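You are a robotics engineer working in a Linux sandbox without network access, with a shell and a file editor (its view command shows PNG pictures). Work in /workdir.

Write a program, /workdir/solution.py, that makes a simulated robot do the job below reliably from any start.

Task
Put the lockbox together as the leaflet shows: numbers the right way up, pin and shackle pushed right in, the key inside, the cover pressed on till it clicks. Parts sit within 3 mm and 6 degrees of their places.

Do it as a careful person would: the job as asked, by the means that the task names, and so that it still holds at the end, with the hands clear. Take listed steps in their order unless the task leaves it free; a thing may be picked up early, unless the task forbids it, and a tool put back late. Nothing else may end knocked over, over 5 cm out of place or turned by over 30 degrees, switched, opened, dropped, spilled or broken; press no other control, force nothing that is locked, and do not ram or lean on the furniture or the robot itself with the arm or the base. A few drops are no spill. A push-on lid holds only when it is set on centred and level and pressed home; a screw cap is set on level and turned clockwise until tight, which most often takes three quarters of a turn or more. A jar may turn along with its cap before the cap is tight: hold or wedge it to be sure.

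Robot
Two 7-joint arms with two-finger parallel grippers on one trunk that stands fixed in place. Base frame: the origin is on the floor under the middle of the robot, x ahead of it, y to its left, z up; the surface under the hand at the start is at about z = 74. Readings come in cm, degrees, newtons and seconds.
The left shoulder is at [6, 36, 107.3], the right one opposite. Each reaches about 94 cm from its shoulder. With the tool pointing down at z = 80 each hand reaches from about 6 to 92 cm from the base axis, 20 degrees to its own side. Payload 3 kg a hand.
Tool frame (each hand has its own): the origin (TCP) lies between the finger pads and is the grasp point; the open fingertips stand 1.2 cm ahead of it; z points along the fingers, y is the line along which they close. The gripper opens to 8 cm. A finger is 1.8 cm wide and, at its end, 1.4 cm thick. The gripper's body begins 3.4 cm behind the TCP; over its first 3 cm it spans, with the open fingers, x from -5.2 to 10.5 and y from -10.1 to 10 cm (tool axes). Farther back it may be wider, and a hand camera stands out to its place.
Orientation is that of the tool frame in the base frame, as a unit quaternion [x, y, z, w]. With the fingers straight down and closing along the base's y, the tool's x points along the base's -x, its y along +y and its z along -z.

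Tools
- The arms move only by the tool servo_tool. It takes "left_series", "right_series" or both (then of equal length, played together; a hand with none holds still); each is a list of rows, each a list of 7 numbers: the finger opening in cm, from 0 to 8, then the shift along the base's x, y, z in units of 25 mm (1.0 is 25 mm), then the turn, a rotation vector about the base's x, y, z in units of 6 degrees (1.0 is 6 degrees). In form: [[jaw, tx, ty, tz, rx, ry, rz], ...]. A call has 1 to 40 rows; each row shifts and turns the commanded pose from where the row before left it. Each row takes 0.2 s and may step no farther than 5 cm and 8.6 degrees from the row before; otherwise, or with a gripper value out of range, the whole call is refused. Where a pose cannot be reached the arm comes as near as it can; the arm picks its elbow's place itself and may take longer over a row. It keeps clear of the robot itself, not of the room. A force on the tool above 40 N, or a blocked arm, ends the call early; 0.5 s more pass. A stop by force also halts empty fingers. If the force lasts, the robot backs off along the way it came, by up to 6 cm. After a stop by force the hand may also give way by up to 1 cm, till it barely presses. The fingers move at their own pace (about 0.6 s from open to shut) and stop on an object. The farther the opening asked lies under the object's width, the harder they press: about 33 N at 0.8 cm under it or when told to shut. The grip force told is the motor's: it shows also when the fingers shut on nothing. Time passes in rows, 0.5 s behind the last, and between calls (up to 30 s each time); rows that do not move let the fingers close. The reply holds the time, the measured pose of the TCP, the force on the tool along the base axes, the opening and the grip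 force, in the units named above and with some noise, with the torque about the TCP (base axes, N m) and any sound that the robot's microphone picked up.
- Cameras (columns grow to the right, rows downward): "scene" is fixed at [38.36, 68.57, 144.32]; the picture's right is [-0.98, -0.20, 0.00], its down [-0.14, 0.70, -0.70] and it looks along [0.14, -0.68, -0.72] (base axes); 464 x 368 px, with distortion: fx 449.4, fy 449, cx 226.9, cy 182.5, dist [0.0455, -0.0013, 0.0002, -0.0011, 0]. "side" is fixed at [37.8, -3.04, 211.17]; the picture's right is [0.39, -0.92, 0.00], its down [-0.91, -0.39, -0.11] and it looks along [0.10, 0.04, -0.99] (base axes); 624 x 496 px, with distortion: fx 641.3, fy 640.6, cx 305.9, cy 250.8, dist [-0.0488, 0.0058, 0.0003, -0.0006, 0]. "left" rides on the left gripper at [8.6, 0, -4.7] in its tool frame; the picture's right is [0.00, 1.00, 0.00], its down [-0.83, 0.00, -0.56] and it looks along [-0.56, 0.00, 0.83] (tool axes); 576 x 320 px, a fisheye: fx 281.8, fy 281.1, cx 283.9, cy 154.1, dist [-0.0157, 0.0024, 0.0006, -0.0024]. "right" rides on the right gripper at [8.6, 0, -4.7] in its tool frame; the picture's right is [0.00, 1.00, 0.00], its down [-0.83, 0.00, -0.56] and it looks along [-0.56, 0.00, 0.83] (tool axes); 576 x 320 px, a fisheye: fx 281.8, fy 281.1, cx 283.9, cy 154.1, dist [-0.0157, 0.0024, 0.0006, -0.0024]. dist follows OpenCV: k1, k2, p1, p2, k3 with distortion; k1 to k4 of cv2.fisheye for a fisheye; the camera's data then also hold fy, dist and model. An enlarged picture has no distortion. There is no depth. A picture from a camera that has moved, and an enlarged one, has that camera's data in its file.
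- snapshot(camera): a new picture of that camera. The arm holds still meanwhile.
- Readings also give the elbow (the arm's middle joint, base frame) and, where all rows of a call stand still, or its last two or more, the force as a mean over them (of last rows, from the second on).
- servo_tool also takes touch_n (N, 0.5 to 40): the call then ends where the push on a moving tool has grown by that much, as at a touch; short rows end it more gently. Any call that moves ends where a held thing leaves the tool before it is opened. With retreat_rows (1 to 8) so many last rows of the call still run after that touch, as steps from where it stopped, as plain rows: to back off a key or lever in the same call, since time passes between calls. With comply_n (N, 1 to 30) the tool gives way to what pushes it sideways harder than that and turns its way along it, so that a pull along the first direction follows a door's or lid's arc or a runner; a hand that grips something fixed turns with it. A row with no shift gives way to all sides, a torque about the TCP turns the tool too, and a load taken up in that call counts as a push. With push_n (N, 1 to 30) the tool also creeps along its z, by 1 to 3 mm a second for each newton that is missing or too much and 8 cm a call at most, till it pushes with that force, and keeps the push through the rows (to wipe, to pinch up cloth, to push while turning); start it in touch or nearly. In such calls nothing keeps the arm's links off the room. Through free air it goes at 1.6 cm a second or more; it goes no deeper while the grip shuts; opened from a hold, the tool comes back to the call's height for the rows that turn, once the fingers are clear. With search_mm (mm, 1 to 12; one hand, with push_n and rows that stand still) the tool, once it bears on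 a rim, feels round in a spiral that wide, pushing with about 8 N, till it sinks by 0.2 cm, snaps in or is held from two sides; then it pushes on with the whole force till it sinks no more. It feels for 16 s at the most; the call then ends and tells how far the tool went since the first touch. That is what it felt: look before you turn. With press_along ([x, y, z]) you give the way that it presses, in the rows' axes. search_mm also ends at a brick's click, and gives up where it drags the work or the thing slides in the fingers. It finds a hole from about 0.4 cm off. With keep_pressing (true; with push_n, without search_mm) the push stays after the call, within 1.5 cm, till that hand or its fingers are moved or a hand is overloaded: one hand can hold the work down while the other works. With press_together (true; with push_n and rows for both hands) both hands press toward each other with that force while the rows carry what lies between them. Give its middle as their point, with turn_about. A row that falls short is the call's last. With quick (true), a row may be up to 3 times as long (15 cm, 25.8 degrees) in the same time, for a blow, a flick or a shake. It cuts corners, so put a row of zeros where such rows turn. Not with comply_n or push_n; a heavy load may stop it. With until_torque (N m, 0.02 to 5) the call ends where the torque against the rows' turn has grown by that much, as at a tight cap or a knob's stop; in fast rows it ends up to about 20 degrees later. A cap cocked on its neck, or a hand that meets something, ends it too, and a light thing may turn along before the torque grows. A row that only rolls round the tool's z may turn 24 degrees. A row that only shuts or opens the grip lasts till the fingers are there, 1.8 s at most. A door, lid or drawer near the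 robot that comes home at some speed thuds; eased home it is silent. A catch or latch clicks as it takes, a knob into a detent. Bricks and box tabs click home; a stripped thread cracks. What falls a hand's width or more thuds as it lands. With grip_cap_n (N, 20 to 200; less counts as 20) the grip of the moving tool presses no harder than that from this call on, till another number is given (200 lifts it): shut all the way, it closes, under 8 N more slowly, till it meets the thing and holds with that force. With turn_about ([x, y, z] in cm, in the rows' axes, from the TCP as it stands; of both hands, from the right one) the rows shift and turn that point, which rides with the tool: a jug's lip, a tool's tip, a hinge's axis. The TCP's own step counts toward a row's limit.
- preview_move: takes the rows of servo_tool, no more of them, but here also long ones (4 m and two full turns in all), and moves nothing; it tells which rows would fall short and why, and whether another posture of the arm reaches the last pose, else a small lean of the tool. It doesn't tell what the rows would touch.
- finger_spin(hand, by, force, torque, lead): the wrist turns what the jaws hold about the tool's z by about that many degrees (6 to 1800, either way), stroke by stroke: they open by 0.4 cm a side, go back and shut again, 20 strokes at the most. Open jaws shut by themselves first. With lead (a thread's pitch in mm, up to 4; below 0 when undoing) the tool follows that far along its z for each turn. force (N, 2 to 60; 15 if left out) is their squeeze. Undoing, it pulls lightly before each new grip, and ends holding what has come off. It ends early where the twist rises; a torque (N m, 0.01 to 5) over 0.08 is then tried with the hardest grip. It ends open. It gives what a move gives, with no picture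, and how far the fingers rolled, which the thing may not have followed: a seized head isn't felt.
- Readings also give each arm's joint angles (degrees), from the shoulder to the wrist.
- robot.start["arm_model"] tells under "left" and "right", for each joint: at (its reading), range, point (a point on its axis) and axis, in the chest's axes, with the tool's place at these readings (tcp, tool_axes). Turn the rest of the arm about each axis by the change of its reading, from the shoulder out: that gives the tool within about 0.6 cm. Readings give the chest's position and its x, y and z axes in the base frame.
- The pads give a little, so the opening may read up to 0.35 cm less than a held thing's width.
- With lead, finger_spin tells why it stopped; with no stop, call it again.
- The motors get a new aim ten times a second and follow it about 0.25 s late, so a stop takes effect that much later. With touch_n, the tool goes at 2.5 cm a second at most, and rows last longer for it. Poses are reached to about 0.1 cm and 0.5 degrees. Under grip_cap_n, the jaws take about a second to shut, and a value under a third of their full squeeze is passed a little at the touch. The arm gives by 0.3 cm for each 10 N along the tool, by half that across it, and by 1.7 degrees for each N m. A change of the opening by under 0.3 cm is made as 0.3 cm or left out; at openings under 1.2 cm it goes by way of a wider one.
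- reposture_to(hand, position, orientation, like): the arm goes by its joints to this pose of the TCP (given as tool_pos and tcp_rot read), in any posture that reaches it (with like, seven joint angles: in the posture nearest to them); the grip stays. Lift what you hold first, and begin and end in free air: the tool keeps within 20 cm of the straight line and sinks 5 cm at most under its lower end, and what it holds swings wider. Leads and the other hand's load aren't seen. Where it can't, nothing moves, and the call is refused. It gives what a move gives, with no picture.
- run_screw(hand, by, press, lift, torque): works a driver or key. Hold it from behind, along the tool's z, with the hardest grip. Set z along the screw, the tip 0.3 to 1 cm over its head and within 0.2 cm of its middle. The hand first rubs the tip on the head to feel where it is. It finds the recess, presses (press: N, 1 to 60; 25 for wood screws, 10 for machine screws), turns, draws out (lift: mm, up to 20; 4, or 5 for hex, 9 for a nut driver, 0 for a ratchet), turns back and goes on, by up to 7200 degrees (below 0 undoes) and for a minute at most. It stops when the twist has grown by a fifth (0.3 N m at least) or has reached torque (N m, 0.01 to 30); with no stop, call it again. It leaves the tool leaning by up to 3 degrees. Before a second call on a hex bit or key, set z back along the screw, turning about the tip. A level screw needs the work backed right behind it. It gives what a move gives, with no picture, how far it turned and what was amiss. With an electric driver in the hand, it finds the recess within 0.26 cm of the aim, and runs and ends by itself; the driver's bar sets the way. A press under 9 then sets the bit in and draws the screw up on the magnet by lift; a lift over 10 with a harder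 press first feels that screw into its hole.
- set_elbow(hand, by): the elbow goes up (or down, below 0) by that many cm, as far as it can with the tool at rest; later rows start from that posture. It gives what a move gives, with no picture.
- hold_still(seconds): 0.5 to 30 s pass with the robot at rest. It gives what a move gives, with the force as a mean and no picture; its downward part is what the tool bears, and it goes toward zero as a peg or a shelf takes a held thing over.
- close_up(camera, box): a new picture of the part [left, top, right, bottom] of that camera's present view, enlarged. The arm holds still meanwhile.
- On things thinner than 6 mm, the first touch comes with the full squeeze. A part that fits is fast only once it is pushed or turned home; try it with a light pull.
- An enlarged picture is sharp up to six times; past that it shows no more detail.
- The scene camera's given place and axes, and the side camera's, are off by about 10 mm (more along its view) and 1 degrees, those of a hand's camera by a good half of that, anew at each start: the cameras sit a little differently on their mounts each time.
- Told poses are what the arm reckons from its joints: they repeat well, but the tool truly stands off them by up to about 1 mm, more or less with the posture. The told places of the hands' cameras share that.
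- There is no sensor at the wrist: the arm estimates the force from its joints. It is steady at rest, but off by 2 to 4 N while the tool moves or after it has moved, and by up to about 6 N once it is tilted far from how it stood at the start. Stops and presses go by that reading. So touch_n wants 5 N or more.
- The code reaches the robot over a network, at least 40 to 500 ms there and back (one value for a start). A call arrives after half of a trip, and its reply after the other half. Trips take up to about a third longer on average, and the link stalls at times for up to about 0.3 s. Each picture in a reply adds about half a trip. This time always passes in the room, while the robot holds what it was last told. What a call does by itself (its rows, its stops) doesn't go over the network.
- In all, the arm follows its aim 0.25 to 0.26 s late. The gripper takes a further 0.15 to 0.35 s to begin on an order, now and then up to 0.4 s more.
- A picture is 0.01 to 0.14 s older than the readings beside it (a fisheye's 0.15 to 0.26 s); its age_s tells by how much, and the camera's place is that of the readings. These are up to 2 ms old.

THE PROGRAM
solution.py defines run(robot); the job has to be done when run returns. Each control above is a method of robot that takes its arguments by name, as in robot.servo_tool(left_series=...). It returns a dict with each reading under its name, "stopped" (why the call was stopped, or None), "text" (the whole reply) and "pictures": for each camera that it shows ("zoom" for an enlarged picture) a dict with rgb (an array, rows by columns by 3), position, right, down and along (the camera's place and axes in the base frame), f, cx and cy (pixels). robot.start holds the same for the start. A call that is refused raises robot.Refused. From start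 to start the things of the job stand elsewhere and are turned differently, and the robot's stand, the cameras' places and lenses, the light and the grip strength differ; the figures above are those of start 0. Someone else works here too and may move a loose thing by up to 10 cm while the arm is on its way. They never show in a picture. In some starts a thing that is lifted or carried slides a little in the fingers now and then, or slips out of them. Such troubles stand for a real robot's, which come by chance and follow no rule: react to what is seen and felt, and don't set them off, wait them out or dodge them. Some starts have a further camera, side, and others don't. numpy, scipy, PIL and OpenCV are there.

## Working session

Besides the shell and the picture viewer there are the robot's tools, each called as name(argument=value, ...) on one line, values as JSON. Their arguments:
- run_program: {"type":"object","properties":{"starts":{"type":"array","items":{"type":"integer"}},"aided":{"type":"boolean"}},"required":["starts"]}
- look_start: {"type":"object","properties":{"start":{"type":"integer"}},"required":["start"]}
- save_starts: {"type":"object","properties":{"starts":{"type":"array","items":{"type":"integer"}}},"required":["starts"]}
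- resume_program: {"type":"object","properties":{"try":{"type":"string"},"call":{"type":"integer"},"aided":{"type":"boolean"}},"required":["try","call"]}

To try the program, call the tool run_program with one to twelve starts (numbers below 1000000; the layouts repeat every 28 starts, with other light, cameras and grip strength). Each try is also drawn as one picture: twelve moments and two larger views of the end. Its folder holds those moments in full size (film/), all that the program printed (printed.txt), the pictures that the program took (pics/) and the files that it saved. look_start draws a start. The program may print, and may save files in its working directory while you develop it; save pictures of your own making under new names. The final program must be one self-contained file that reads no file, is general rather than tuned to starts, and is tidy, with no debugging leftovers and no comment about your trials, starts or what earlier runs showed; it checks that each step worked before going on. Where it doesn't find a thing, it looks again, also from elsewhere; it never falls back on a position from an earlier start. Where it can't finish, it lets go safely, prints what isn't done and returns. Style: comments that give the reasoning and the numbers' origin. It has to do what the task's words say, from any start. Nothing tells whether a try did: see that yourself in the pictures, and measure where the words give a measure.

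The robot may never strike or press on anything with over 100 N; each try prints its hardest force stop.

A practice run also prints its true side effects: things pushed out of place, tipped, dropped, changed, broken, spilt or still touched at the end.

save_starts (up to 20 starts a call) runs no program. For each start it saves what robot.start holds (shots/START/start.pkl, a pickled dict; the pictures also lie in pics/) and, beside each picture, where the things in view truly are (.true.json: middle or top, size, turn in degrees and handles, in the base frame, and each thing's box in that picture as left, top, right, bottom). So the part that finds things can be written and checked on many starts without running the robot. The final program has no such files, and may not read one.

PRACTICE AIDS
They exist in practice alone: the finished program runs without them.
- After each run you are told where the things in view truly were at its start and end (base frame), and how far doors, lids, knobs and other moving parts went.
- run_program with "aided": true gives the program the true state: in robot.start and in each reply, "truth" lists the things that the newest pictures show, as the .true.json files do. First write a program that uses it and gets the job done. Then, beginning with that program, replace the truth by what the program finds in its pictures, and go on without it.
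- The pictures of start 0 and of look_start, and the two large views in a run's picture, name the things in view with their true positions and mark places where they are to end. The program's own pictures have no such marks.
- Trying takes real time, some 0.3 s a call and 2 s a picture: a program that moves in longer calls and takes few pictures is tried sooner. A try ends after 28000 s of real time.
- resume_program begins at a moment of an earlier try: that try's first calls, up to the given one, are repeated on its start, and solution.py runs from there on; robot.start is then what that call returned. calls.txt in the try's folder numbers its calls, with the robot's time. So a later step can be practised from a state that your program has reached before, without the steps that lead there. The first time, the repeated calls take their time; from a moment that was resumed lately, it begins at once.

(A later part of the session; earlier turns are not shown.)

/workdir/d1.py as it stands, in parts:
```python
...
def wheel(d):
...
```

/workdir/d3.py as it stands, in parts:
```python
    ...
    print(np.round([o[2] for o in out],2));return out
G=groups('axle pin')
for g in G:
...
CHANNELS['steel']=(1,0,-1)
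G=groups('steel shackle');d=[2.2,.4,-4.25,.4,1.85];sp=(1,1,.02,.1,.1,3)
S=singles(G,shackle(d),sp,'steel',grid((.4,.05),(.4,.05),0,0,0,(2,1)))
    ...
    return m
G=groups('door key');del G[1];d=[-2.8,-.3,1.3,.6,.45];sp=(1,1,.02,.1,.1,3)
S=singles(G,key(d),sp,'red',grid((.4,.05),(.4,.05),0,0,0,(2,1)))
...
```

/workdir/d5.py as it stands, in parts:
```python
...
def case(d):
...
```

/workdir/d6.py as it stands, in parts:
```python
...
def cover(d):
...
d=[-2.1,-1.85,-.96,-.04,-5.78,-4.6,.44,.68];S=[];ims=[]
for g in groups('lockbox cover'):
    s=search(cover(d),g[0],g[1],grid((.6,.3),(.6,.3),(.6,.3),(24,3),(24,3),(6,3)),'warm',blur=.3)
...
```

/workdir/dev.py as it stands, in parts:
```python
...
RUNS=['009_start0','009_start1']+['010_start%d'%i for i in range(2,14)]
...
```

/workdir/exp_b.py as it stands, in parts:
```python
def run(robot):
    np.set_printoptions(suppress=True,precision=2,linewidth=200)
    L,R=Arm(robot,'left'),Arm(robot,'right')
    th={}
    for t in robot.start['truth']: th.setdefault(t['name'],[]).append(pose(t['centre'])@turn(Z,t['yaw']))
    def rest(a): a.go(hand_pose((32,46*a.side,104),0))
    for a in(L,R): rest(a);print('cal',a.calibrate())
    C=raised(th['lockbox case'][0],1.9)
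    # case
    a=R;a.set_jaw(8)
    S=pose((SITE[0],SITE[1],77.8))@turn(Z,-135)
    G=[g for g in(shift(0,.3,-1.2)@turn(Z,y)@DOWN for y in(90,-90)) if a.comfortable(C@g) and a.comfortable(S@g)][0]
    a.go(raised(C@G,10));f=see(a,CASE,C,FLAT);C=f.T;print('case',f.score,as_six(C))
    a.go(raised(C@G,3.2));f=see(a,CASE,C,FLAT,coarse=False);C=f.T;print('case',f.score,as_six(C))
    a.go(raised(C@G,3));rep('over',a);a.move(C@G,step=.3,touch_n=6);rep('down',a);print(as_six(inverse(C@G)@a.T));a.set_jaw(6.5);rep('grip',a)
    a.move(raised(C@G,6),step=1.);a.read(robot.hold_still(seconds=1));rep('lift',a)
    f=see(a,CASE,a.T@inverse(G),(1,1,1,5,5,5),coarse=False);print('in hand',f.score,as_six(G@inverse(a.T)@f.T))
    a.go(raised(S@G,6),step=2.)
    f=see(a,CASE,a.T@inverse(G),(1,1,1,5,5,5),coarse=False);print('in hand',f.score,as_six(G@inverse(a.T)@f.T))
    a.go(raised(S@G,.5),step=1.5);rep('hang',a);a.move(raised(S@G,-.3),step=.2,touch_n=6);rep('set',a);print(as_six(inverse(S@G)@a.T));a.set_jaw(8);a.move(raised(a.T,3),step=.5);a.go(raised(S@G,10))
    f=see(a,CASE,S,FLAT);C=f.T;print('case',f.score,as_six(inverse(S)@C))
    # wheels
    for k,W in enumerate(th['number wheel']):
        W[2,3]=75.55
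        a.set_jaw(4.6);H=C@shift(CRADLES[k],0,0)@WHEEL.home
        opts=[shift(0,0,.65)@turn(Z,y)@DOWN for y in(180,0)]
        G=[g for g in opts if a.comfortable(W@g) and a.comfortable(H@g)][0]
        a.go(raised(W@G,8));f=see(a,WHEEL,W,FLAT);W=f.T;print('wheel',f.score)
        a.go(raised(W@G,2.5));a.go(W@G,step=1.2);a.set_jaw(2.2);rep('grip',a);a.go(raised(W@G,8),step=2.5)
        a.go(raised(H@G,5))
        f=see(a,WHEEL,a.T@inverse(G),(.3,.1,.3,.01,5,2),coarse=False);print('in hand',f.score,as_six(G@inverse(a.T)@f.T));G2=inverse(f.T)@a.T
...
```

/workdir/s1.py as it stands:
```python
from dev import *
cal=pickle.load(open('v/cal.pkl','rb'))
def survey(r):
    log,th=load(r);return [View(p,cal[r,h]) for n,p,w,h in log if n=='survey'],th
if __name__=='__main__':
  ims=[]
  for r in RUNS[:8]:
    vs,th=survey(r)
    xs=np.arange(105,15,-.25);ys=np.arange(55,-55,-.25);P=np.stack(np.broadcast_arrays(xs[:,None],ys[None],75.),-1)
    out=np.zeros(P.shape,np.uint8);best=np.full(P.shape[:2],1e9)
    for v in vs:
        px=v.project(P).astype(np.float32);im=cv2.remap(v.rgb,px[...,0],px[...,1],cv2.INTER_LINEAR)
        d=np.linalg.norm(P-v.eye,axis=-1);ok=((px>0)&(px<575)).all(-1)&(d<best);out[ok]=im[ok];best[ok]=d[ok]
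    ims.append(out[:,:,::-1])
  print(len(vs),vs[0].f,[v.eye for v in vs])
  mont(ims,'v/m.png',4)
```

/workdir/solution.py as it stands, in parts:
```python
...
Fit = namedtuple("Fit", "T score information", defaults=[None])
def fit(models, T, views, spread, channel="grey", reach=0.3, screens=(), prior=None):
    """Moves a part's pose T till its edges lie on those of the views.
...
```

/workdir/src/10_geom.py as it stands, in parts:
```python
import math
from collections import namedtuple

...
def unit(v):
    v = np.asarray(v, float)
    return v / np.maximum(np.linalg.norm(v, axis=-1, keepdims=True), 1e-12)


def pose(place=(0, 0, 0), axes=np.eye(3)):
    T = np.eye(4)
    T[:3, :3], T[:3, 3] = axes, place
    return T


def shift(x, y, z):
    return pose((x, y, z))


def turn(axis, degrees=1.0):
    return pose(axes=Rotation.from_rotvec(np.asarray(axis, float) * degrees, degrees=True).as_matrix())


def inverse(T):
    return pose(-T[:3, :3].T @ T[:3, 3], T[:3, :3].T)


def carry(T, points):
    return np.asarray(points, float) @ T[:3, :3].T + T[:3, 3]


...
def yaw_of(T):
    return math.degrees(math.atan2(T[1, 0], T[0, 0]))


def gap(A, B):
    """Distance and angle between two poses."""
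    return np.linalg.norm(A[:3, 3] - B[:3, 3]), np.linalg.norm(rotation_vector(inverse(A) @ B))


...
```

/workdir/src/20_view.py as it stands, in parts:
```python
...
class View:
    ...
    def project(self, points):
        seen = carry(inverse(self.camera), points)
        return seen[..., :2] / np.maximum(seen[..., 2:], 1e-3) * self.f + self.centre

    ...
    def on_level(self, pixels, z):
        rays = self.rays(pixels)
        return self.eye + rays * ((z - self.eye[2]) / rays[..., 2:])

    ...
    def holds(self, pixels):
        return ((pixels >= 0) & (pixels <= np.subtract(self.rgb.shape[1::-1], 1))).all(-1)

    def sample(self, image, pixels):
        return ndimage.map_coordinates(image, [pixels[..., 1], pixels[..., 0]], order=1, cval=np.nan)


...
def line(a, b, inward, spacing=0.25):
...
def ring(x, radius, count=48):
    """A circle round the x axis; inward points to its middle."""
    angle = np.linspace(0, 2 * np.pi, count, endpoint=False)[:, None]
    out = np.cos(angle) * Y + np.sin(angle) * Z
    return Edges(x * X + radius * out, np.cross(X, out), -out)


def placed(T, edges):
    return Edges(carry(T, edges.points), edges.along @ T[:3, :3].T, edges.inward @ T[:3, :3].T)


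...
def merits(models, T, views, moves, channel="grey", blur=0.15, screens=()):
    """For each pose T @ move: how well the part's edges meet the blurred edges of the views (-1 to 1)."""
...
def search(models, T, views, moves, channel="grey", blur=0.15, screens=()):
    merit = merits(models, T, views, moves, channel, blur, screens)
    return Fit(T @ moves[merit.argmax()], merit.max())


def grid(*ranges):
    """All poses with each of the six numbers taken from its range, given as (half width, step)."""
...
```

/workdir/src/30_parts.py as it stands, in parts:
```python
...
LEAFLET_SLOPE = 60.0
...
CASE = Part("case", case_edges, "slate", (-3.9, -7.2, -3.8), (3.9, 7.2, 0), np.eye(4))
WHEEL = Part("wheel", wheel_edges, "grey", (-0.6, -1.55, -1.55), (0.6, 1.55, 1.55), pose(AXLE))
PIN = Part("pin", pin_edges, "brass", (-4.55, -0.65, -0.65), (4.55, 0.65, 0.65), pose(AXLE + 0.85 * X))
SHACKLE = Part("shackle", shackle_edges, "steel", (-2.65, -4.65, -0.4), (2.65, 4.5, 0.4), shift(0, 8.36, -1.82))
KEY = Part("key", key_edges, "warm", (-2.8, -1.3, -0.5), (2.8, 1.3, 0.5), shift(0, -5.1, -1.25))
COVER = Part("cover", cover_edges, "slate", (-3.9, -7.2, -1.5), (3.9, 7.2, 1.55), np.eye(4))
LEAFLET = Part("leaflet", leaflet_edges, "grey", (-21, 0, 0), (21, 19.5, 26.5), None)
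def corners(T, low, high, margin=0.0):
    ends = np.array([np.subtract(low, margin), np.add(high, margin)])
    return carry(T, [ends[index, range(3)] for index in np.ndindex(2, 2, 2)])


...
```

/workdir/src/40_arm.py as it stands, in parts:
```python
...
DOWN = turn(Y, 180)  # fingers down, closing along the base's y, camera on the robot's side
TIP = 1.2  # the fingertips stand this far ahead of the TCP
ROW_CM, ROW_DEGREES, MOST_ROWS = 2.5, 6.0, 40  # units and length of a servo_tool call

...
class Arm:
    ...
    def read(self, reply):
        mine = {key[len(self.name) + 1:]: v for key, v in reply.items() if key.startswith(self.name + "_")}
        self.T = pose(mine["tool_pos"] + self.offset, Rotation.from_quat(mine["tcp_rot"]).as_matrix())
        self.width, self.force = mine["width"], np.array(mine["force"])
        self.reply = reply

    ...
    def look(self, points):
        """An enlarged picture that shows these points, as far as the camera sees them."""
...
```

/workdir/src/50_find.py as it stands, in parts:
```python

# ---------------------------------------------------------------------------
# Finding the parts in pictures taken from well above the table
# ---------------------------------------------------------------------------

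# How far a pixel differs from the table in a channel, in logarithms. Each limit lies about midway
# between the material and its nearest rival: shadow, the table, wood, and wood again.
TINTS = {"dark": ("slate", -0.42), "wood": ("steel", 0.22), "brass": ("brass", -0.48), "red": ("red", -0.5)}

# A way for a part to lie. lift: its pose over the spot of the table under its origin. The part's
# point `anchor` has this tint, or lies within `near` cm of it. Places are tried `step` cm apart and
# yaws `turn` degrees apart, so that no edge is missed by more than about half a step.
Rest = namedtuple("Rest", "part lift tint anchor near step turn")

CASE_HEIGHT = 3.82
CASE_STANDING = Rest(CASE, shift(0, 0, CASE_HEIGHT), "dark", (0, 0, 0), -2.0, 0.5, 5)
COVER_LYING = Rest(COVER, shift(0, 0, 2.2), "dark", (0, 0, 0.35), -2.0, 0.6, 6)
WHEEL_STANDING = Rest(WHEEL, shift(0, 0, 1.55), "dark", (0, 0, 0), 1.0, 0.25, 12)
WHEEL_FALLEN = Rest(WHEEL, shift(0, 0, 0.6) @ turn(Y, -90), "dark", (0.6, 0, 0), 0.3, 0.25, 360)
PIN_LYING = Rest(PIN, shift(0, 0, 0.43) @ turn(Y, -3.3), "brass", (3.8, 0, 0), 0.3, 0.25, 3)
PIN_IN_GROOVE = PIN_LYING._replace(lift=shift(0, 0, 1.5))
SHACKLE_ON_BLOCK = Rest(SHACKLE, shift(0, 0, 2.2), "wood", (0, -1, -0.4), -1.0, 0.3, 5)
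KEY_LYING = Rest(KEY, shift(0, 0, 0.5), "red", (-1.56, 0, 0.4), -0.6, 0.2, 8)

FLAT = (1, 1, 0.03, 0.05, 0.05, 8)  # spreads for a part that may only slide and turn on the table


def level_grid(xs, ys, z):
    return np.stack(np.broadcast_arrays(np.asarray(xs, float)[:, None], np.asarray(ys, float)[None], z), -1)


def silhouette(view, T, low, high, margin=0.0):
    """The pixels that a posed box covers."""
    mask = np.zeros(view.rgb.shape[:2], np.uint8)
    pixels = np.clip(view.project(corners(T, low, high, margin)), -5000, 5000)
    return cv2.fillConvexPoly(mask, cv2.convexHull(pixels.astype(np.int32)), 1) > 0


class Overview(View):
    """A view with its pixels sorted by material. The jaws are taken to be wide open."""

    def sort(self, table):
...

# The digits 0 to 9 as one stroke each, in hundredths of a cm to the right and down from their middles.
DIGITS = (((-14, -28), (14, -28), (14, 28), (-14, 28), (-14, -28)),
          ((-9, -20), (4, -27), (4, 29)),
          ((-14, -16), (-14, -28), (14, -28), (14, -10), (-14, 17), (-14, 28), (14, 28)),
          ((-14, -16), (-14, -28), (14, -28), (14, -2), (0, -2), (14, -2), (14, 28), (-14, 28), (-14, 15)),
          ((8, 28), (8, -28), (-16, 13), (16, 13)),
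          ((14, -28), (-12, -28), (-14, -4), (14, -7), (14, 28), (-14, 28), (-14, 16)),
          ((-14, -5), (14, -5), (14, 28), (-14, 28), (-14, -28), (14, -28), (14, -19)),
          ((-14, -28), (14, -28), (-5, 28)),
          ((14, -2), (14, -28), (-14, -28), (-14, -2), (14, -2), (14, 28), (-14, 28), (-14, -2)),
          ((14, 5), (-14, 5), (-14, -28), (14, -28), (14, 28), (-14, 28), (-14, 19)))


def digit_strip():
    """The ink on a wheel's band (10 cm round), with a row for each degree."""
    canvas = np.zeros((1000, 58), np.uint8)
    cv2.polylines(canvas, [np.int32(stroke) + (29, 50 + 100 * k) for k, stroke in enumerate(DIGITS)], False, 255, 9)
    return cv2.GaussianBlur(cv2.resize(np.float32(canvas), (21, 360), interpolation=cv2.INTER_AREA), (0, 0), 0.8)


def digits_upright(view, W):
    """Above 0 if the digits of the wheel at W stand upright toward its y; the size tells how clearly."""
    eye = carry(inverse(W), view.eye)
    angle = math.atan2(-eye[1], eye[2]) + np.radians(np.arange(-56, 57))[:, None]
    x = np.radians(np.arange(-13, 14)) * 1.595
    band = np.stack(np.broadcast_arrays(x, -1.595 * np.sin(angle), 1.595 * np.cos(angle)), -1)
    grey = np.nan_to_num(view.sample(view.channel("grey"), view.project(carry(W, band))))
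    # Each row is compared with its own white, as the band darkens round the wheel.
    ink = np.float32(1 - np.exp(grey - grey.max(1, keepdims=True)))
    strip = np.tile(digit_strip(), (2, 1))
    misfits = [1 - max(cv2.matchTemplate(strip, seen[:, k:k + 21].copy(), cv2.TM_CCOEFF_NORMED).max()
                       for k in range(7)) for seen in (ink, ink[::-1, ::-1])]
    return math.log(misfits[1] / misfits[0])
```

```bash
cd /workdir; python3 - <<'E'
s=open('src/50_find.py').read()
a=s.index('# The digits 0 to 9')
digits='''# The digits 0 to 9 as one stroke each, in hundredths of a cm to the right and down from their middles.
DIGITS = (((-11, -27), (11, -27), (11, 27), (-11, 27), (-11, -27)),
          ((-7, -20), (3, -27), (3, 28)),
          ((-11, -16), (-11, -27), (11, -27), (11, -10), (-11, 17), (-11, 27), (11, 27)),
          ((-11, -16), (-11, -27), (11, -27), (11, -2), (0, -2), (11, -2), (11, 27), (-11, 27), (-11, 15)),
          ((6, 27), (6, -27), (-12, 13), (12, 13)),
          ((11, -27), (-9, -27), (-11, -4), (11, -7), (11, 27), (-11, 27), (-11, 16)),
          ((-11, -5), (11, -5), (11, 27), (-11, 27), (-11, -27), (11, -27), (11, -19)),
          ((-11, -27), (11, -27), (-4, 27)),
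          ((11, -2), (11, -27), (-11, -27), (-11, -2), (11, -2), (11, 27), (-11, 27), (-11, -2)),
          ((11, 5), (-11, 5), (-11, -27), (11, -27), (11, 27), (-11, 27), (-11, 19)))


def digit_strip():
    """The ink on a wheel's band (10 cm round), with a row for each degree."""
    canvas = np.zeros((1000, 58), np.uint8)
    strokes = [np.int32(stroke) + (29, 50 + 100 * digit) for digit, stroke in enumerate(DIGITS)]
    cv2.polylines(canvas, strokes, False, 255, 10)
    return cv2.GaussianBlur(cv2.resize(np.float32(canvas), (21, 360), interpolation=cv2.INTER_AREA), (0, 0), 1.0)


def digits_upright(view, W):
    """Above 0 if the digits of the wheel at W stand upright toward its y; the size tells how clearly."""
    eye = carry(inverse(W), view.eye)
    angle = math.atan2(-eye[1], eye[2]) + np.radians(np.arange(-66, 67))[:, None]
    x = np.radians(np.arange(-13, 14)) * 1.595
    band = np.stack(np.broadcast_arrays(x, -1.595 * np.sin(angle), 1.595 * np.cos(angle)), -1)
    grey = np.nan_to_num(view.sample(view.channel("grey"), view.project(carry(W, band))))
    # Each row is compared with its own white, as the band darkens round the wheel.
    ink = np.float32(1 - np.exp(grey - grey.max(1, keepdims=True)))
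    strip = np.tile(digit_strip(), (2, 1))
    misfits = [1 - max(cv2.matchTemplate(strip, seen[:, k:k + 21].copy(), cv2.TM_CCOEFF_NORMED).max()
                       for k in range(7)) for seen in (ink, ink[::-1, ::-1])]
    return math.log(misfits[1] / misfits[0])
'''
open('src/50_find.py','w').write('''

# ---------------------------------------------------------------------------
# Finding and measuring the parts
# ---------------------------------------------------------------------------

# How far a pixel differs from the table in a channel, in logarithms. Each limit lies about midway
# between the material and its nearest rival: shadow, the table, wood, and wood again.
TINTS = {"dark": ("slate", -0.42), "wood": ("steel", 0.22), "brass": ("brass", -0.48), "red": ("red", -0.5)}

# A way for a part to lie. lift: its pose over the spot of the table under its origin. The part's
# point `anchor` lies within `near` cm of this tint (if negative: so far inside it). Places are tried
# `step` cm apart and yaws `turn` degrees apart, so that no edge is missed by much more than half a step.
Rest = namedtuple("Rest", "part lift tint anchor near step turn")

CASE_STANDING = Rest(CASE, shift(0, 0, 3.82), "dark", (0, 0, 0), -2.0, 0.5, 5)
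COVER_LYING = Rest(COVER, shift(0, 0, 2.0), "dark", (0, 0, 0.35), -2.0, 0.6, 6)
WHEEL_STANDING = Rest(WHEEL, shift(0, 0, 1.55), "dark", (0, 0, 0), 1.0, 0.25, 12)
PIN_LYING = Rest(PIN, shift(0, 0, 0.43) @ turn(Y, -3.3), "brass", (3.8, 0, 0), 0.3, 0.25, 3)
PIN_IN_GROOVE = PIN_LYING._replace(lift=shift(0, 0, 1.5))
SHACKLE_ON_BLOCK = Rest(SHACKLE, shift(0, 0, 2.2), "wood", (0, -1, -0.4), -1.0, 0.3, 5)
SHACKLE_LYING = SHACKLE_ON_BLOCK._replace(lift=shift(0, 0, 0.39))
KEY_LYING = Rest(KEY, shift(0, 0, 0.5), "red", (-1.56, 0, 0.4), -0.5, 0.2, 8)

FLAT = (1, 1, 0.03, 0.05, 0.05, 8)  # spreads for a part that may only slide and turn on a level face


def level_grid(xs, ys, z):
    return np.stack(np.broadcast_arrays(np.asarray(xs, float)[:, None], np.asarray(ys, float)[None], z), -1)


def silhouette(view, T, low, high, margin=0.0):
    """The pixels that a posed box covers."""
    mask = np.zeros(view.rgb.shape[:2], np.uint8)
    pixels = np.clip(view.project(corners(T, low, high, margin)), -5000, 5000)
    return cv2.fillConvexPoly(mask, cv2.convexHull(pixels.astype(np.int32)), 1) > 0


def mounted(model, T):
    """A model as it is seen from a frame in which it has the pose T."""
    return lambda eye: placed(T, model(carry(inverse(T), eye)))


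def sweep(part, view, T, yaws, offsets, blur, screens, pivot=(0, 0, 0)):
    """Poses and merits of the part, turned from T about an upright axis through its pivot, and slid."""
    poses, merit = [], []
    for yaw in yaws:
        turned = pose(carry(T, pivot)) @ turn(Z, yaw) @ pose(-carry(T, pivot)) @ T
        moves = np.tile(np.eye(4), (len(offsets), 1, 1))
        moves[:, :3, 3] = offsets @ turned[:3, :3]
        poses.append(turned @ moves)
        merit.append(merits(part.edges, turned, [view], moves, part.channel, blur, screens))
    return np.concatenate(poses), np.concatenate(merit)


def refine(part, T, view, spread, screens=(), frame=None):
    """Fits a part that is known to within 3 mm. The spreads hold in the given frame, by default its own."""
    frame = T if frame is None else frame
    model = mounted(part.edges, inverse(frame) @ T)
    found = fit(model, frame, [view], spread, part.channel, 0.25, screens)
    found = fit(model, found.T, [view], spread, part.channel, 0.08, screens, prior=frame)
    return Fit(found.T @ inverse(frame) @ T, found.score)


def measure(part, T, view, radius, angle, screens=()):
    """A part that has slid up to radius cm and turned up to angle degrees from T."""
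    steps = np.arange(-radius, radius + 0.01, 0.15)
    yaw_step = math.degrees(0.25 / np.linalg.norm(part.high[:2]))
    yaws = np.linspace(-angle, angle, 2 * math.ceil(angle / yaw_step) + 1)
    poses, merit = sweep(part, view, T, yaws, level_grid(steps, steps, 0.0).reshape(-1, 3), 0.12, screens)
    T = poses[merit.argmax()]
    return refine(part, T, view, FLAT, screens, pose(T[:3, 3]))


def measure_cover(T, views, screens=()):
    """The cover may lean on something, by up to about 25 degrees."""
    for moves, blur in ((grid((0.6, 0.3), (0.6, 0.3), (0.9, 0.3), (27, 3), (24, 4), (6, 3)), 0.3),
                        (grid((0.3, 0.15), (0.45, 0.15), (0.3, 0.15), (3, 1.5), (3, 1.5), (2, 1)), 0.12)):
        T = search(COVER.edges, T, views, moves, COVER.channel, blur, screens).T
    return fit(COVER.edges, T, views, (1, 1, 1, 9, 9, 9), COVER.channel, 0.25, screens)


class Overview:
    """A view from well above the table, with its pixels sorted by material."""

    def __init__(self, view, table):
        self.view, self.table = view, table
        self.hand = [(view.tool, *box) for box in finger_boxes(8.0)]
        self.usable = ~np.any([silhouette(view, *finger, 0.35) for finger in self.hand], 0)
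        self.untaken = self.usable.copy()  # the pixels that no thing has been found in yet
        # Most of the work area is bare table, so the median there is the table's colour.
        pixels = view.project(level_grid(range(36, 80), range(-40, 40), table))
        u, v = pixels[view.holds(pixels)].astype(int).T
        self.tints = {}
        for tint, (channel, limit) in TINTS.items():
            image = view.channel(channel)
            self.tints[tint] = (image - np.median(image[v, u])) / limit > 1
        self.tints["dark"] &= ~self.tints["wood"]

    def at(self, mask, points):
        """A mask's values at points in the room; False outside the usable picture."""
        pixels = self.view.project(points)
        inside = self.view.holds(pixels)
        u, v = np.moveaxis(np.where(inside[..., None], np.rint(pixels), 0).astype(int), -1, 0)
        return inside & (mask & self.usable)[v, u]

    def spots(self, rest):
        """Groups of places where a rest's anchor may be."""
        level = self.table + carry(rest.lift, rest.anchor)[2]
        near = rest.near * self.view.f / (self.view.eye[2] - level)
        mask = self.tints[rest.tint] & self.untaken
        if near < 0:
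            # Windows, letters and the shackle's legs leave holes in a tint.
            mask = cv2.morphologyEx(np.uint8(mask), cv2.MORPH_CLOSE, np.ones((2 * int(-0.6 * near) + 1,) * 2))
            mask = ndimage.distance_transform_edt(ndimage.binary_fill_holes(mask)) > -near
        elif mask.any():
            mask = ndimage.distance_transform_edt(~mask) <= near
        labels, count = ndimage.label(mask)
        for label in range(1, count + 1):
            places = self.view.on_level(np.argwhere(labels == label)[:, ::-1], level)
            places = places[unit(self.view.eye - places)[:, 2] > 0.7]  # seen within 45 degrees of the vertical
            places = np.unique(np.rint(places[:, :2] / rest.step), axis=0) * rest.step
            if len(places):
                yield np.c_[places, np.full(len(places), level)]

    def candidates(self, rest):
        """Fits of a part, scored by how strong and how complete its edges are."""
        part = rest.part
        for places in self.spots(rest):
            middle = places.mean(0)
            poses, merit = sweep(part, self.view, pose(middle - carry(rest.lift, rest.anchor)) @ rest.lift,
                                 np.arange(0, 180 if part is WHEEL else 360, rest.turn), places - middle,
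                                 0.7 * rest.step, self.hand, rest.anchor)
            # Wheels may stand close together, in one group.
            for _ in range(3 if part is WHEEL else 1):
                if merit.max() > 0.2:
                    T = poses[merit.argmax()]
                    found = refine(part, T, self.view, FLAT, self.hand, pose(T[:3, 3]))
                    yield Fit(found.T, merit.max() * (0.5 + 0.5 * found.score))
                    merit[np.linalg.norm(poses[:, :3, 3] - T[:3, 3], axis=1) < 1.5] = -1


def find_leaflet(view, table):
    """It faces the robot from the far side of the work area."""
    T = shift(82, 0, table) @ turn(Z, -90)
    rough = search(LEAFLET.edges, T, [view], grid((32, 1), (22, 1), 0, 0, 0, (24, 4)), blur=0.8)
    return search(LEAFLET.edges, rough.T, [view], grid((1.2, 0.3), (1.2, 0.3), 0, 0, 0, (4, 1)), blur=0.3)


def find_near_edge(view, table):
    """The table's edge on the robot's side, as a pose whose x points onto the table."""
    T = shift(28, view.eye[1], table)
    moves = grid((16, 0.25), 0, 0, 0, 0, (10, 1))
    merit = merits(lambda eye: line((0, -22, 0), (0, 22, 0), -X, 0.5), T, [view], moves, blur=0.3)
    # The robot's own base has straight edges too, but they lie nearer.
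    clear = merit > 0.5 * merit.max()
    farthest = clear & (moves[:, 0, 3] > moves[clear, 0, 3].max() - 2)
    return T @ moves[np.where(farthest, merit, -1).argmax()]


'''+digits)

s=open('src/30_parts.py').read()
s+='''

TIP = 1.27  # the fingertips touch things this far ahead of the TCP
# The hand's body, its camera, the box at its back and the wrist, in the tool's frame.
HAND_BOXES = (((-3.1, -10.1, -10), (3.1, 10.1, -3.4)), ((3, -1.6, -9), (10.6, 1.6, -4.4)),
              ((-5.3, -3, -8.2), (-3, 3, -4.6)), ((-4.6, -4.6, -22), (4.6, 4.6, -10)))


def finger_boxes(width):
    """Both fingers at an opening: 1.8 by 1.45 cm at the end, and thicker toward the hand."""
    return [((-half, min(ys), back), (half, max(ys), front))
            for half, thick, back, front in ((0.9, 1.45, -0.6, TIP), (1.0, 2.0, -1.8, -0.6), (1.1, 2.7, -3.4, -1.8))
            for ys in (np.array([width / 2, width / 2 + thick]) * side for side in (1, -1))]


def skin(boxes, spacing):
    """Points all over the faces of some boxes."""
    points = []
    for low, high in boxes:
        axes = [np.linspace(a, b, 2 + int((b - a) / spacing)) for a, b in zip(low, high)]
        for k in range(3):
            faces = axes[:k] + [axes[k][[0, -1]]] + axes[k + 1:]
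            points.append(np.stack(np.meshgrid(*faces), -1).reshape(-1, 3))
    return np.concatenate(points)


@functools.cache
def hand_points(width):
    return np.r_[skin(finger_boxes(width), 0.6), skin(HAND_BOXES, 1.4)]
'''
open('src/30_parts.py','w').write(s)
s=open('src/10_geom.py').read()
s=s.replace("import math\n","import functools\nimport math\n")
open('src/10_geom.py','w').write(s)
s=open('src/40_arm.py').read()
s=s.replace("TIP = 1.2  # the fingertips stand this far ahead of the TCP\n","")
open('src/40_arm.py','w').write(s)
E
cat > src/60_scene.py <<'E'


# ---------------------------------------------------------------------------
# The table: what lies where, and where there is room
# ---------------------------------------------------------------------------

CELL, MAP_CORNER, MAP_SHAPE = 0.25, np.array([10.0, -70.0]), (440, 560)
WOOD_HEIGHT = 2.4  # of the highest block
LEAST_SCORE = 0.3  # of a candidate in an overview; true parts reach 0.4 to 0.9


def cells(points):
    index = np.clip(((points[..., :2] - MAP_CORNER) / CELL).astype(int), 0, np.subtract(MAP_SHAPE, 1))
    return index[..., 0], index[..., 1]


def footprint(T, low, high, margin=0.0):
    """The cells under a posed box."""
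    outline = cv2.convexHull(np.int32(np.c_[cells(corners(T, low, high, margin))[::-1]]))
    return cv2.fillConvexPoly(np.zeros(MAP_SHAPE, np.uint8), outline, 1) > 0


def disc(radius):
    return cv2.getStructuringElement(cv2.MORPH_ELLIPSE, (2 * round(radius / CELL) + 1,) * 2)


@functools.cache
def body_points(part, spacing):
    """The cover counts as plate, handle and what hangs under it, the leaflet as a wedge."""
    if part is LEAFLET:
        points = level_grid(np.arange(-22, 22, spacing), np.arange(-0.7, 20, spacing), 0.0).reshape(-1, 3)
        points[:, 2] = np.minimum((points[:, 1] + 0.8) * math.tan(math.radians(LEAFLET_SLOPE)), 27.5)
        return points
    if part is COVER:
        return skin([(part.low, (3.9, 7.2, 0.35)), ((-1.7, -3.3, 0), (1.7, -2.0, 1.55))], spacing)
    return skin([(part.low, part.high)], spacing)


class Thing:
    """A part where it is. Its rest is None once it has been put into the case."""

    def __init__(self, part, rest, T):
        self.part, self.rest, self.T = part, rest, T

    def box(self):
        return self.T, self.part.low, self.part.high


class Scene:
    def __init__(self, views, leaflet, edge, table):
        self.table, self.things = table, []
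        self.overviews = [Overview(view, table) for view in views]
        self.fixed = np.full(MAP_SHAPE, -np.inf)
        places = level_grid(*(low + CELL * (np.arange(n) + 0.5) for low, n in zip(MAP_CORNER, MAP_SHAPE)), table)
        self.top = carry(inverse(edge), places)[..., 0] > 0.5
        if leaflet is not None:
            self.stamp(self.fixed, LEAFLET, leaflet)
        for overview in self.overviews:
            view = overview.view
            under = view.on_level(np.moveaxis(np.indices(view.rgb.shape[:2])[::-1], 0, -1), table)
            overview.untaken &= self.top[cells(under)] & (abs(under[..., 1]) < 56)
            if leaflet is not None:
                overview.untaken &= ~silhouette(view, leaflet @ turn(X, LEAFLET_SLOPE), (-21.5, 0, -0.3), (21.5, 31, 0))
        self.places = places
        self.bare = self.top & np.any([o.at(~o.tints["dark"] & ~o.tints["wood"], places) for o in self.overviews], 0)
        # A point inside a block is covered by wood, or by something dark, from wherever it is seen.
        inside = places + 0.9 * Z
        wood = np.any([o.at(o.tints["wood"] & o.untaken, inside) for o in self.overviews], 0)
        wood &= ~np.any([o.at(~o.tints["wood"] & ~o.tints["dark"], inside) for o in self.overviews], 0)
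        self.wood = cv2.morphologyEx(np.uint8(wood), cv2.MORPH_CLOSE, disc(0.75)) > 0

    # --- finding

    def find(self, rests, count, doubted):
        """Adds the best candidates for a part. Those at doubted places have failed a closer look."""
        found = []
        for rest in rests:
            for overview in self.overviews:
                for T, score, _ in overview.candidates(rest):
                    doubts = sum(np.linalg.norm(T[:2, 3] - place) < 1.5 for place in doubted)
                    # The slots in the wooden holder look much like wheels.
                    doubts += rest.part is WHEEL and self.wood_round(T) > 0.5
                    if score > LEAST_SCORE:
                        found.append((score * 0.6 ** doubts, Thing(rest.part, rest, T)))
        taken = []
        for _, thing in sorted(found, key=lambda candidate: -candidate[0]):
            if len(taken) < count and all(gap(thing.T, other.T)[0] > 1.6 for other in taken):
                taken.append(thing)
        for thing in taken:
            if thing.part is COVER:
                self.tilt_cover(thing)
            if thing.part is PIN and self.wood_round(thing.T @ shift(-1.5, 0, 0)) > 0.7:
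                thing.rest, thing.T = PIN_IN_GROOVE, self.on_table(thing.T, PIN_IN_GROOVE)
            self.add(thing)

    def tilt_cover(self, cover):
        ends = corners(*cover.box())
        nearest = sorted(self.overviews, key=lambda o: (-o.at(o.usable, ends).sum(), gap(o.view.camera, cover.T)[0]))
        views, hands = [o.view for o in nearest[:2]], nearest[0].hand + nearest[1].hand
        cover.T = max((measure_cover(cover.T @ turn(Z, yaw), views, hands) for yaw in (0, 180)),
                      key=lambda found: found.score).T

    def wood_round(self, T):
        """The share of wood on a circle round a place."""
        return self.wood[cells(T[:3, 3] + 1.4 * ring(0, 1, 16).points[:, [1, 2, 0]])].mean()

    def add(self, thing):
        self.things.append(thing)
        for overview in self.overviews:
            overview.untaken &= ~silhouette(overview.view, *thing.box(), 0.3)
        if thing.rest in (PIN_LYING, KEY_LYING):
            self.wood &= ~footprint(*thing.box(), 0.6)  # brass and red pass for wood
        if thing.part is not COVER:
            self.bare |= footprint(*thing.box(), 1.0) & self.top

    def of(self, part):
        return [thing for thing in self.things if thing.part is part and thing.rest]

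    def on_table(self, T, rest):
        return shift(T[0, 3], T[1, 3], self.table) @ turn(Z, yaw_of(T)) @ rest.lift

    # --- room

    def stamp(self, heights, part, T):
        points = carry(T, body_points(part, 0.15))
        np.maximum.at(heights, cells(points), points[:, 2])

    def heights(self, without=(), margin=0.25):
        """How high everything stands, widened by a margin, were some things and their supports away."""
        wood = self.wood.copy()
        for thing in without:
            if thing.rest in (COVER_LYING, PIN_IN_GROOVE, SHACKLE_ON_BLOCK):
                wood &= ~footprint(*thing.box(), 0.3 if thing.part is COVER else 2.5)
        heights = np.where(wood, np.maximum(self.fixed, self.table + WOOD_HEIGHT), self.fixed)
        for thing in self.things:
            if thing not in without:
                self.stamp(heights, thing.part, thing.T)
        return np.maximum(cv2.dilate(heights + margin, disc(margin)), self.table - 0.05)

    def room(self, heights):
        """For each cell, how far the table is bare all round."""
        return ndimage.distance_transform_edt(self.bare & ~self.wood & (heights < self.table)) * CELL


def clears(points, heights):
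    return bool((points[:, 2] > heights[cells(points)]).all())
E
cat > s3.py <<'E'
from s1 import *
import time
NAMES={'case':'lockbox case','cover':'lockbox cover','wheel':'number wheel','pin':'axle pin','shackle':'steel shackle','key':'door key','leaflet':'leaflet'}
def err(part,T,th):
    t=min((t for t in th if t['name']==NAMES[part.name]),key=lambda t:np.linalg.norm(np.array(t['centre'])[:2]-T[:2,3]))
    e=(yaw_of(T)-t['yaw']+180)%360-180
    if part is WHEEL: e=(e+90)%180-90
    return np.linalg.norm(np.array(t['centre'])[:2]-T[:2,3]),T[2,3]-t['centre'][2],e
def picture(sc):
    h=sc.heights();im=np.zeros(MAP_SHAPE+(3,),np.uint8);im[sc.bare]=(200,200,200);k=h>74
    im[k]=cv2.applyColorMap(np.uint8(np.clip((h-74)*30,0,255)),cv2.COLORMAP_JET)[k];return np.ascontiguousarray(im[::-1,::-1][60:,40:-40])
if __name__=='__main__':
  ims=[]
  for r in RUNS[int(sys.argv[1])::int(sys.argv[2])]:
    vs,th=survey(r);t0=time.time()
    f=find_leaflet(vs[3],74);e=find_near_edge(vs[4],74)
    sc=Scene([vs[i] for i in(1,2,4,5,7,8)],f.T,e,74.)
    for rests,n in(([CASE_STANDING],1),([COVER_LYING],1),([KEY_LYING],1),([PIN_LYING],1),([SHACKLE_ON_BLOCK],1),([WHEEL_STANDING],3)): sc.find(rests,n,[])
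    print(r[4:],'%.0fs edge %.1f %.0f'%(time.time()-t0,e[0,3],yaw_of(e)),*['%s %.1f %.1f %d|'%(t.part.name[:3],*err(t.part,t.T,th)) for t in sc.things],flush=True)
    cv2.imwrite('v/map_%s.png'%r,picture(sc))
E
python3 s3.py 0 2 > v/o1.txt 2>&1 & python3 s3.py 1 2 > v/o2.txt 2>&1; wait; cat v/o1.txt v/o2.txt
```

```text
Traceback (most recent call last):
  File "/workdir/s3.py", line 18, in <module>
    for rests,n in(([CASE_STANDING],1),([COVER_LYING],1),([KEY_LYING],1),([PIN_LYING],1),([SHACKLE_ON_BLOCK],1),([WHEEL_STANDING],3)): sc.find(rests,n,[])
                                                                                                                                       ~~~~~~~^^^^^^^^^^^^
  File "/workdir/src/60_scene.py", line 94, in find
    self.add(thing)
    ~~~~~~~~^^^^^^^
  File "/workdir/src/60_scene.py", line 111, in add
    if thing.rest in (PIN_LYING, KEY_LYING):
       ^^^^^^^^^^^^^^^^^^^^^^^^^^^^^^^^^^^^
ValueError: The truth value of an array with more than one element is ambiguous. Use a.any() or a.all()
start1 16s edge 23.2 0 cas 0.1 1.9 0| cov 0.1 0.0 0| pin 0.1 -0.1 0| sha 0.3 0.0 0| whe 0.1 0.0 0| whe 0.2 0.0 1| whe 0.2 0.0 1|
Traceback (most recent call last):
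  File "/workdir/s3.py", line 20, in <module>
    cv2.imwrite('v/map_%s.png'%r,picture(sc))
                                 ~~~~~~~^^^^
  File "/workdir/s3.py", line 10, in picture
    h=sc.heights();im=np.zeros(MAP_SHAPE+(3,),np.uint8);im[sc.bare]=(200,200,200);k=h>74
  File "/workdir/src/60_scene.py", line 137, in heights
    self.stamp(heights, thing.part, thing.T)
    ~~~~~~~~~~^^^^^^^^^^^^^^^^^^^^^^^^^^^^^^
  File "/workdir/src/60_scene.py", line 125, in stamp
    points = carry(T, body_points(part, 0.15))
                      ~~~~~~~~~~~^^^^^^^^^^^^
TypeError: unhashable type: 'numpy.ndarray'
```

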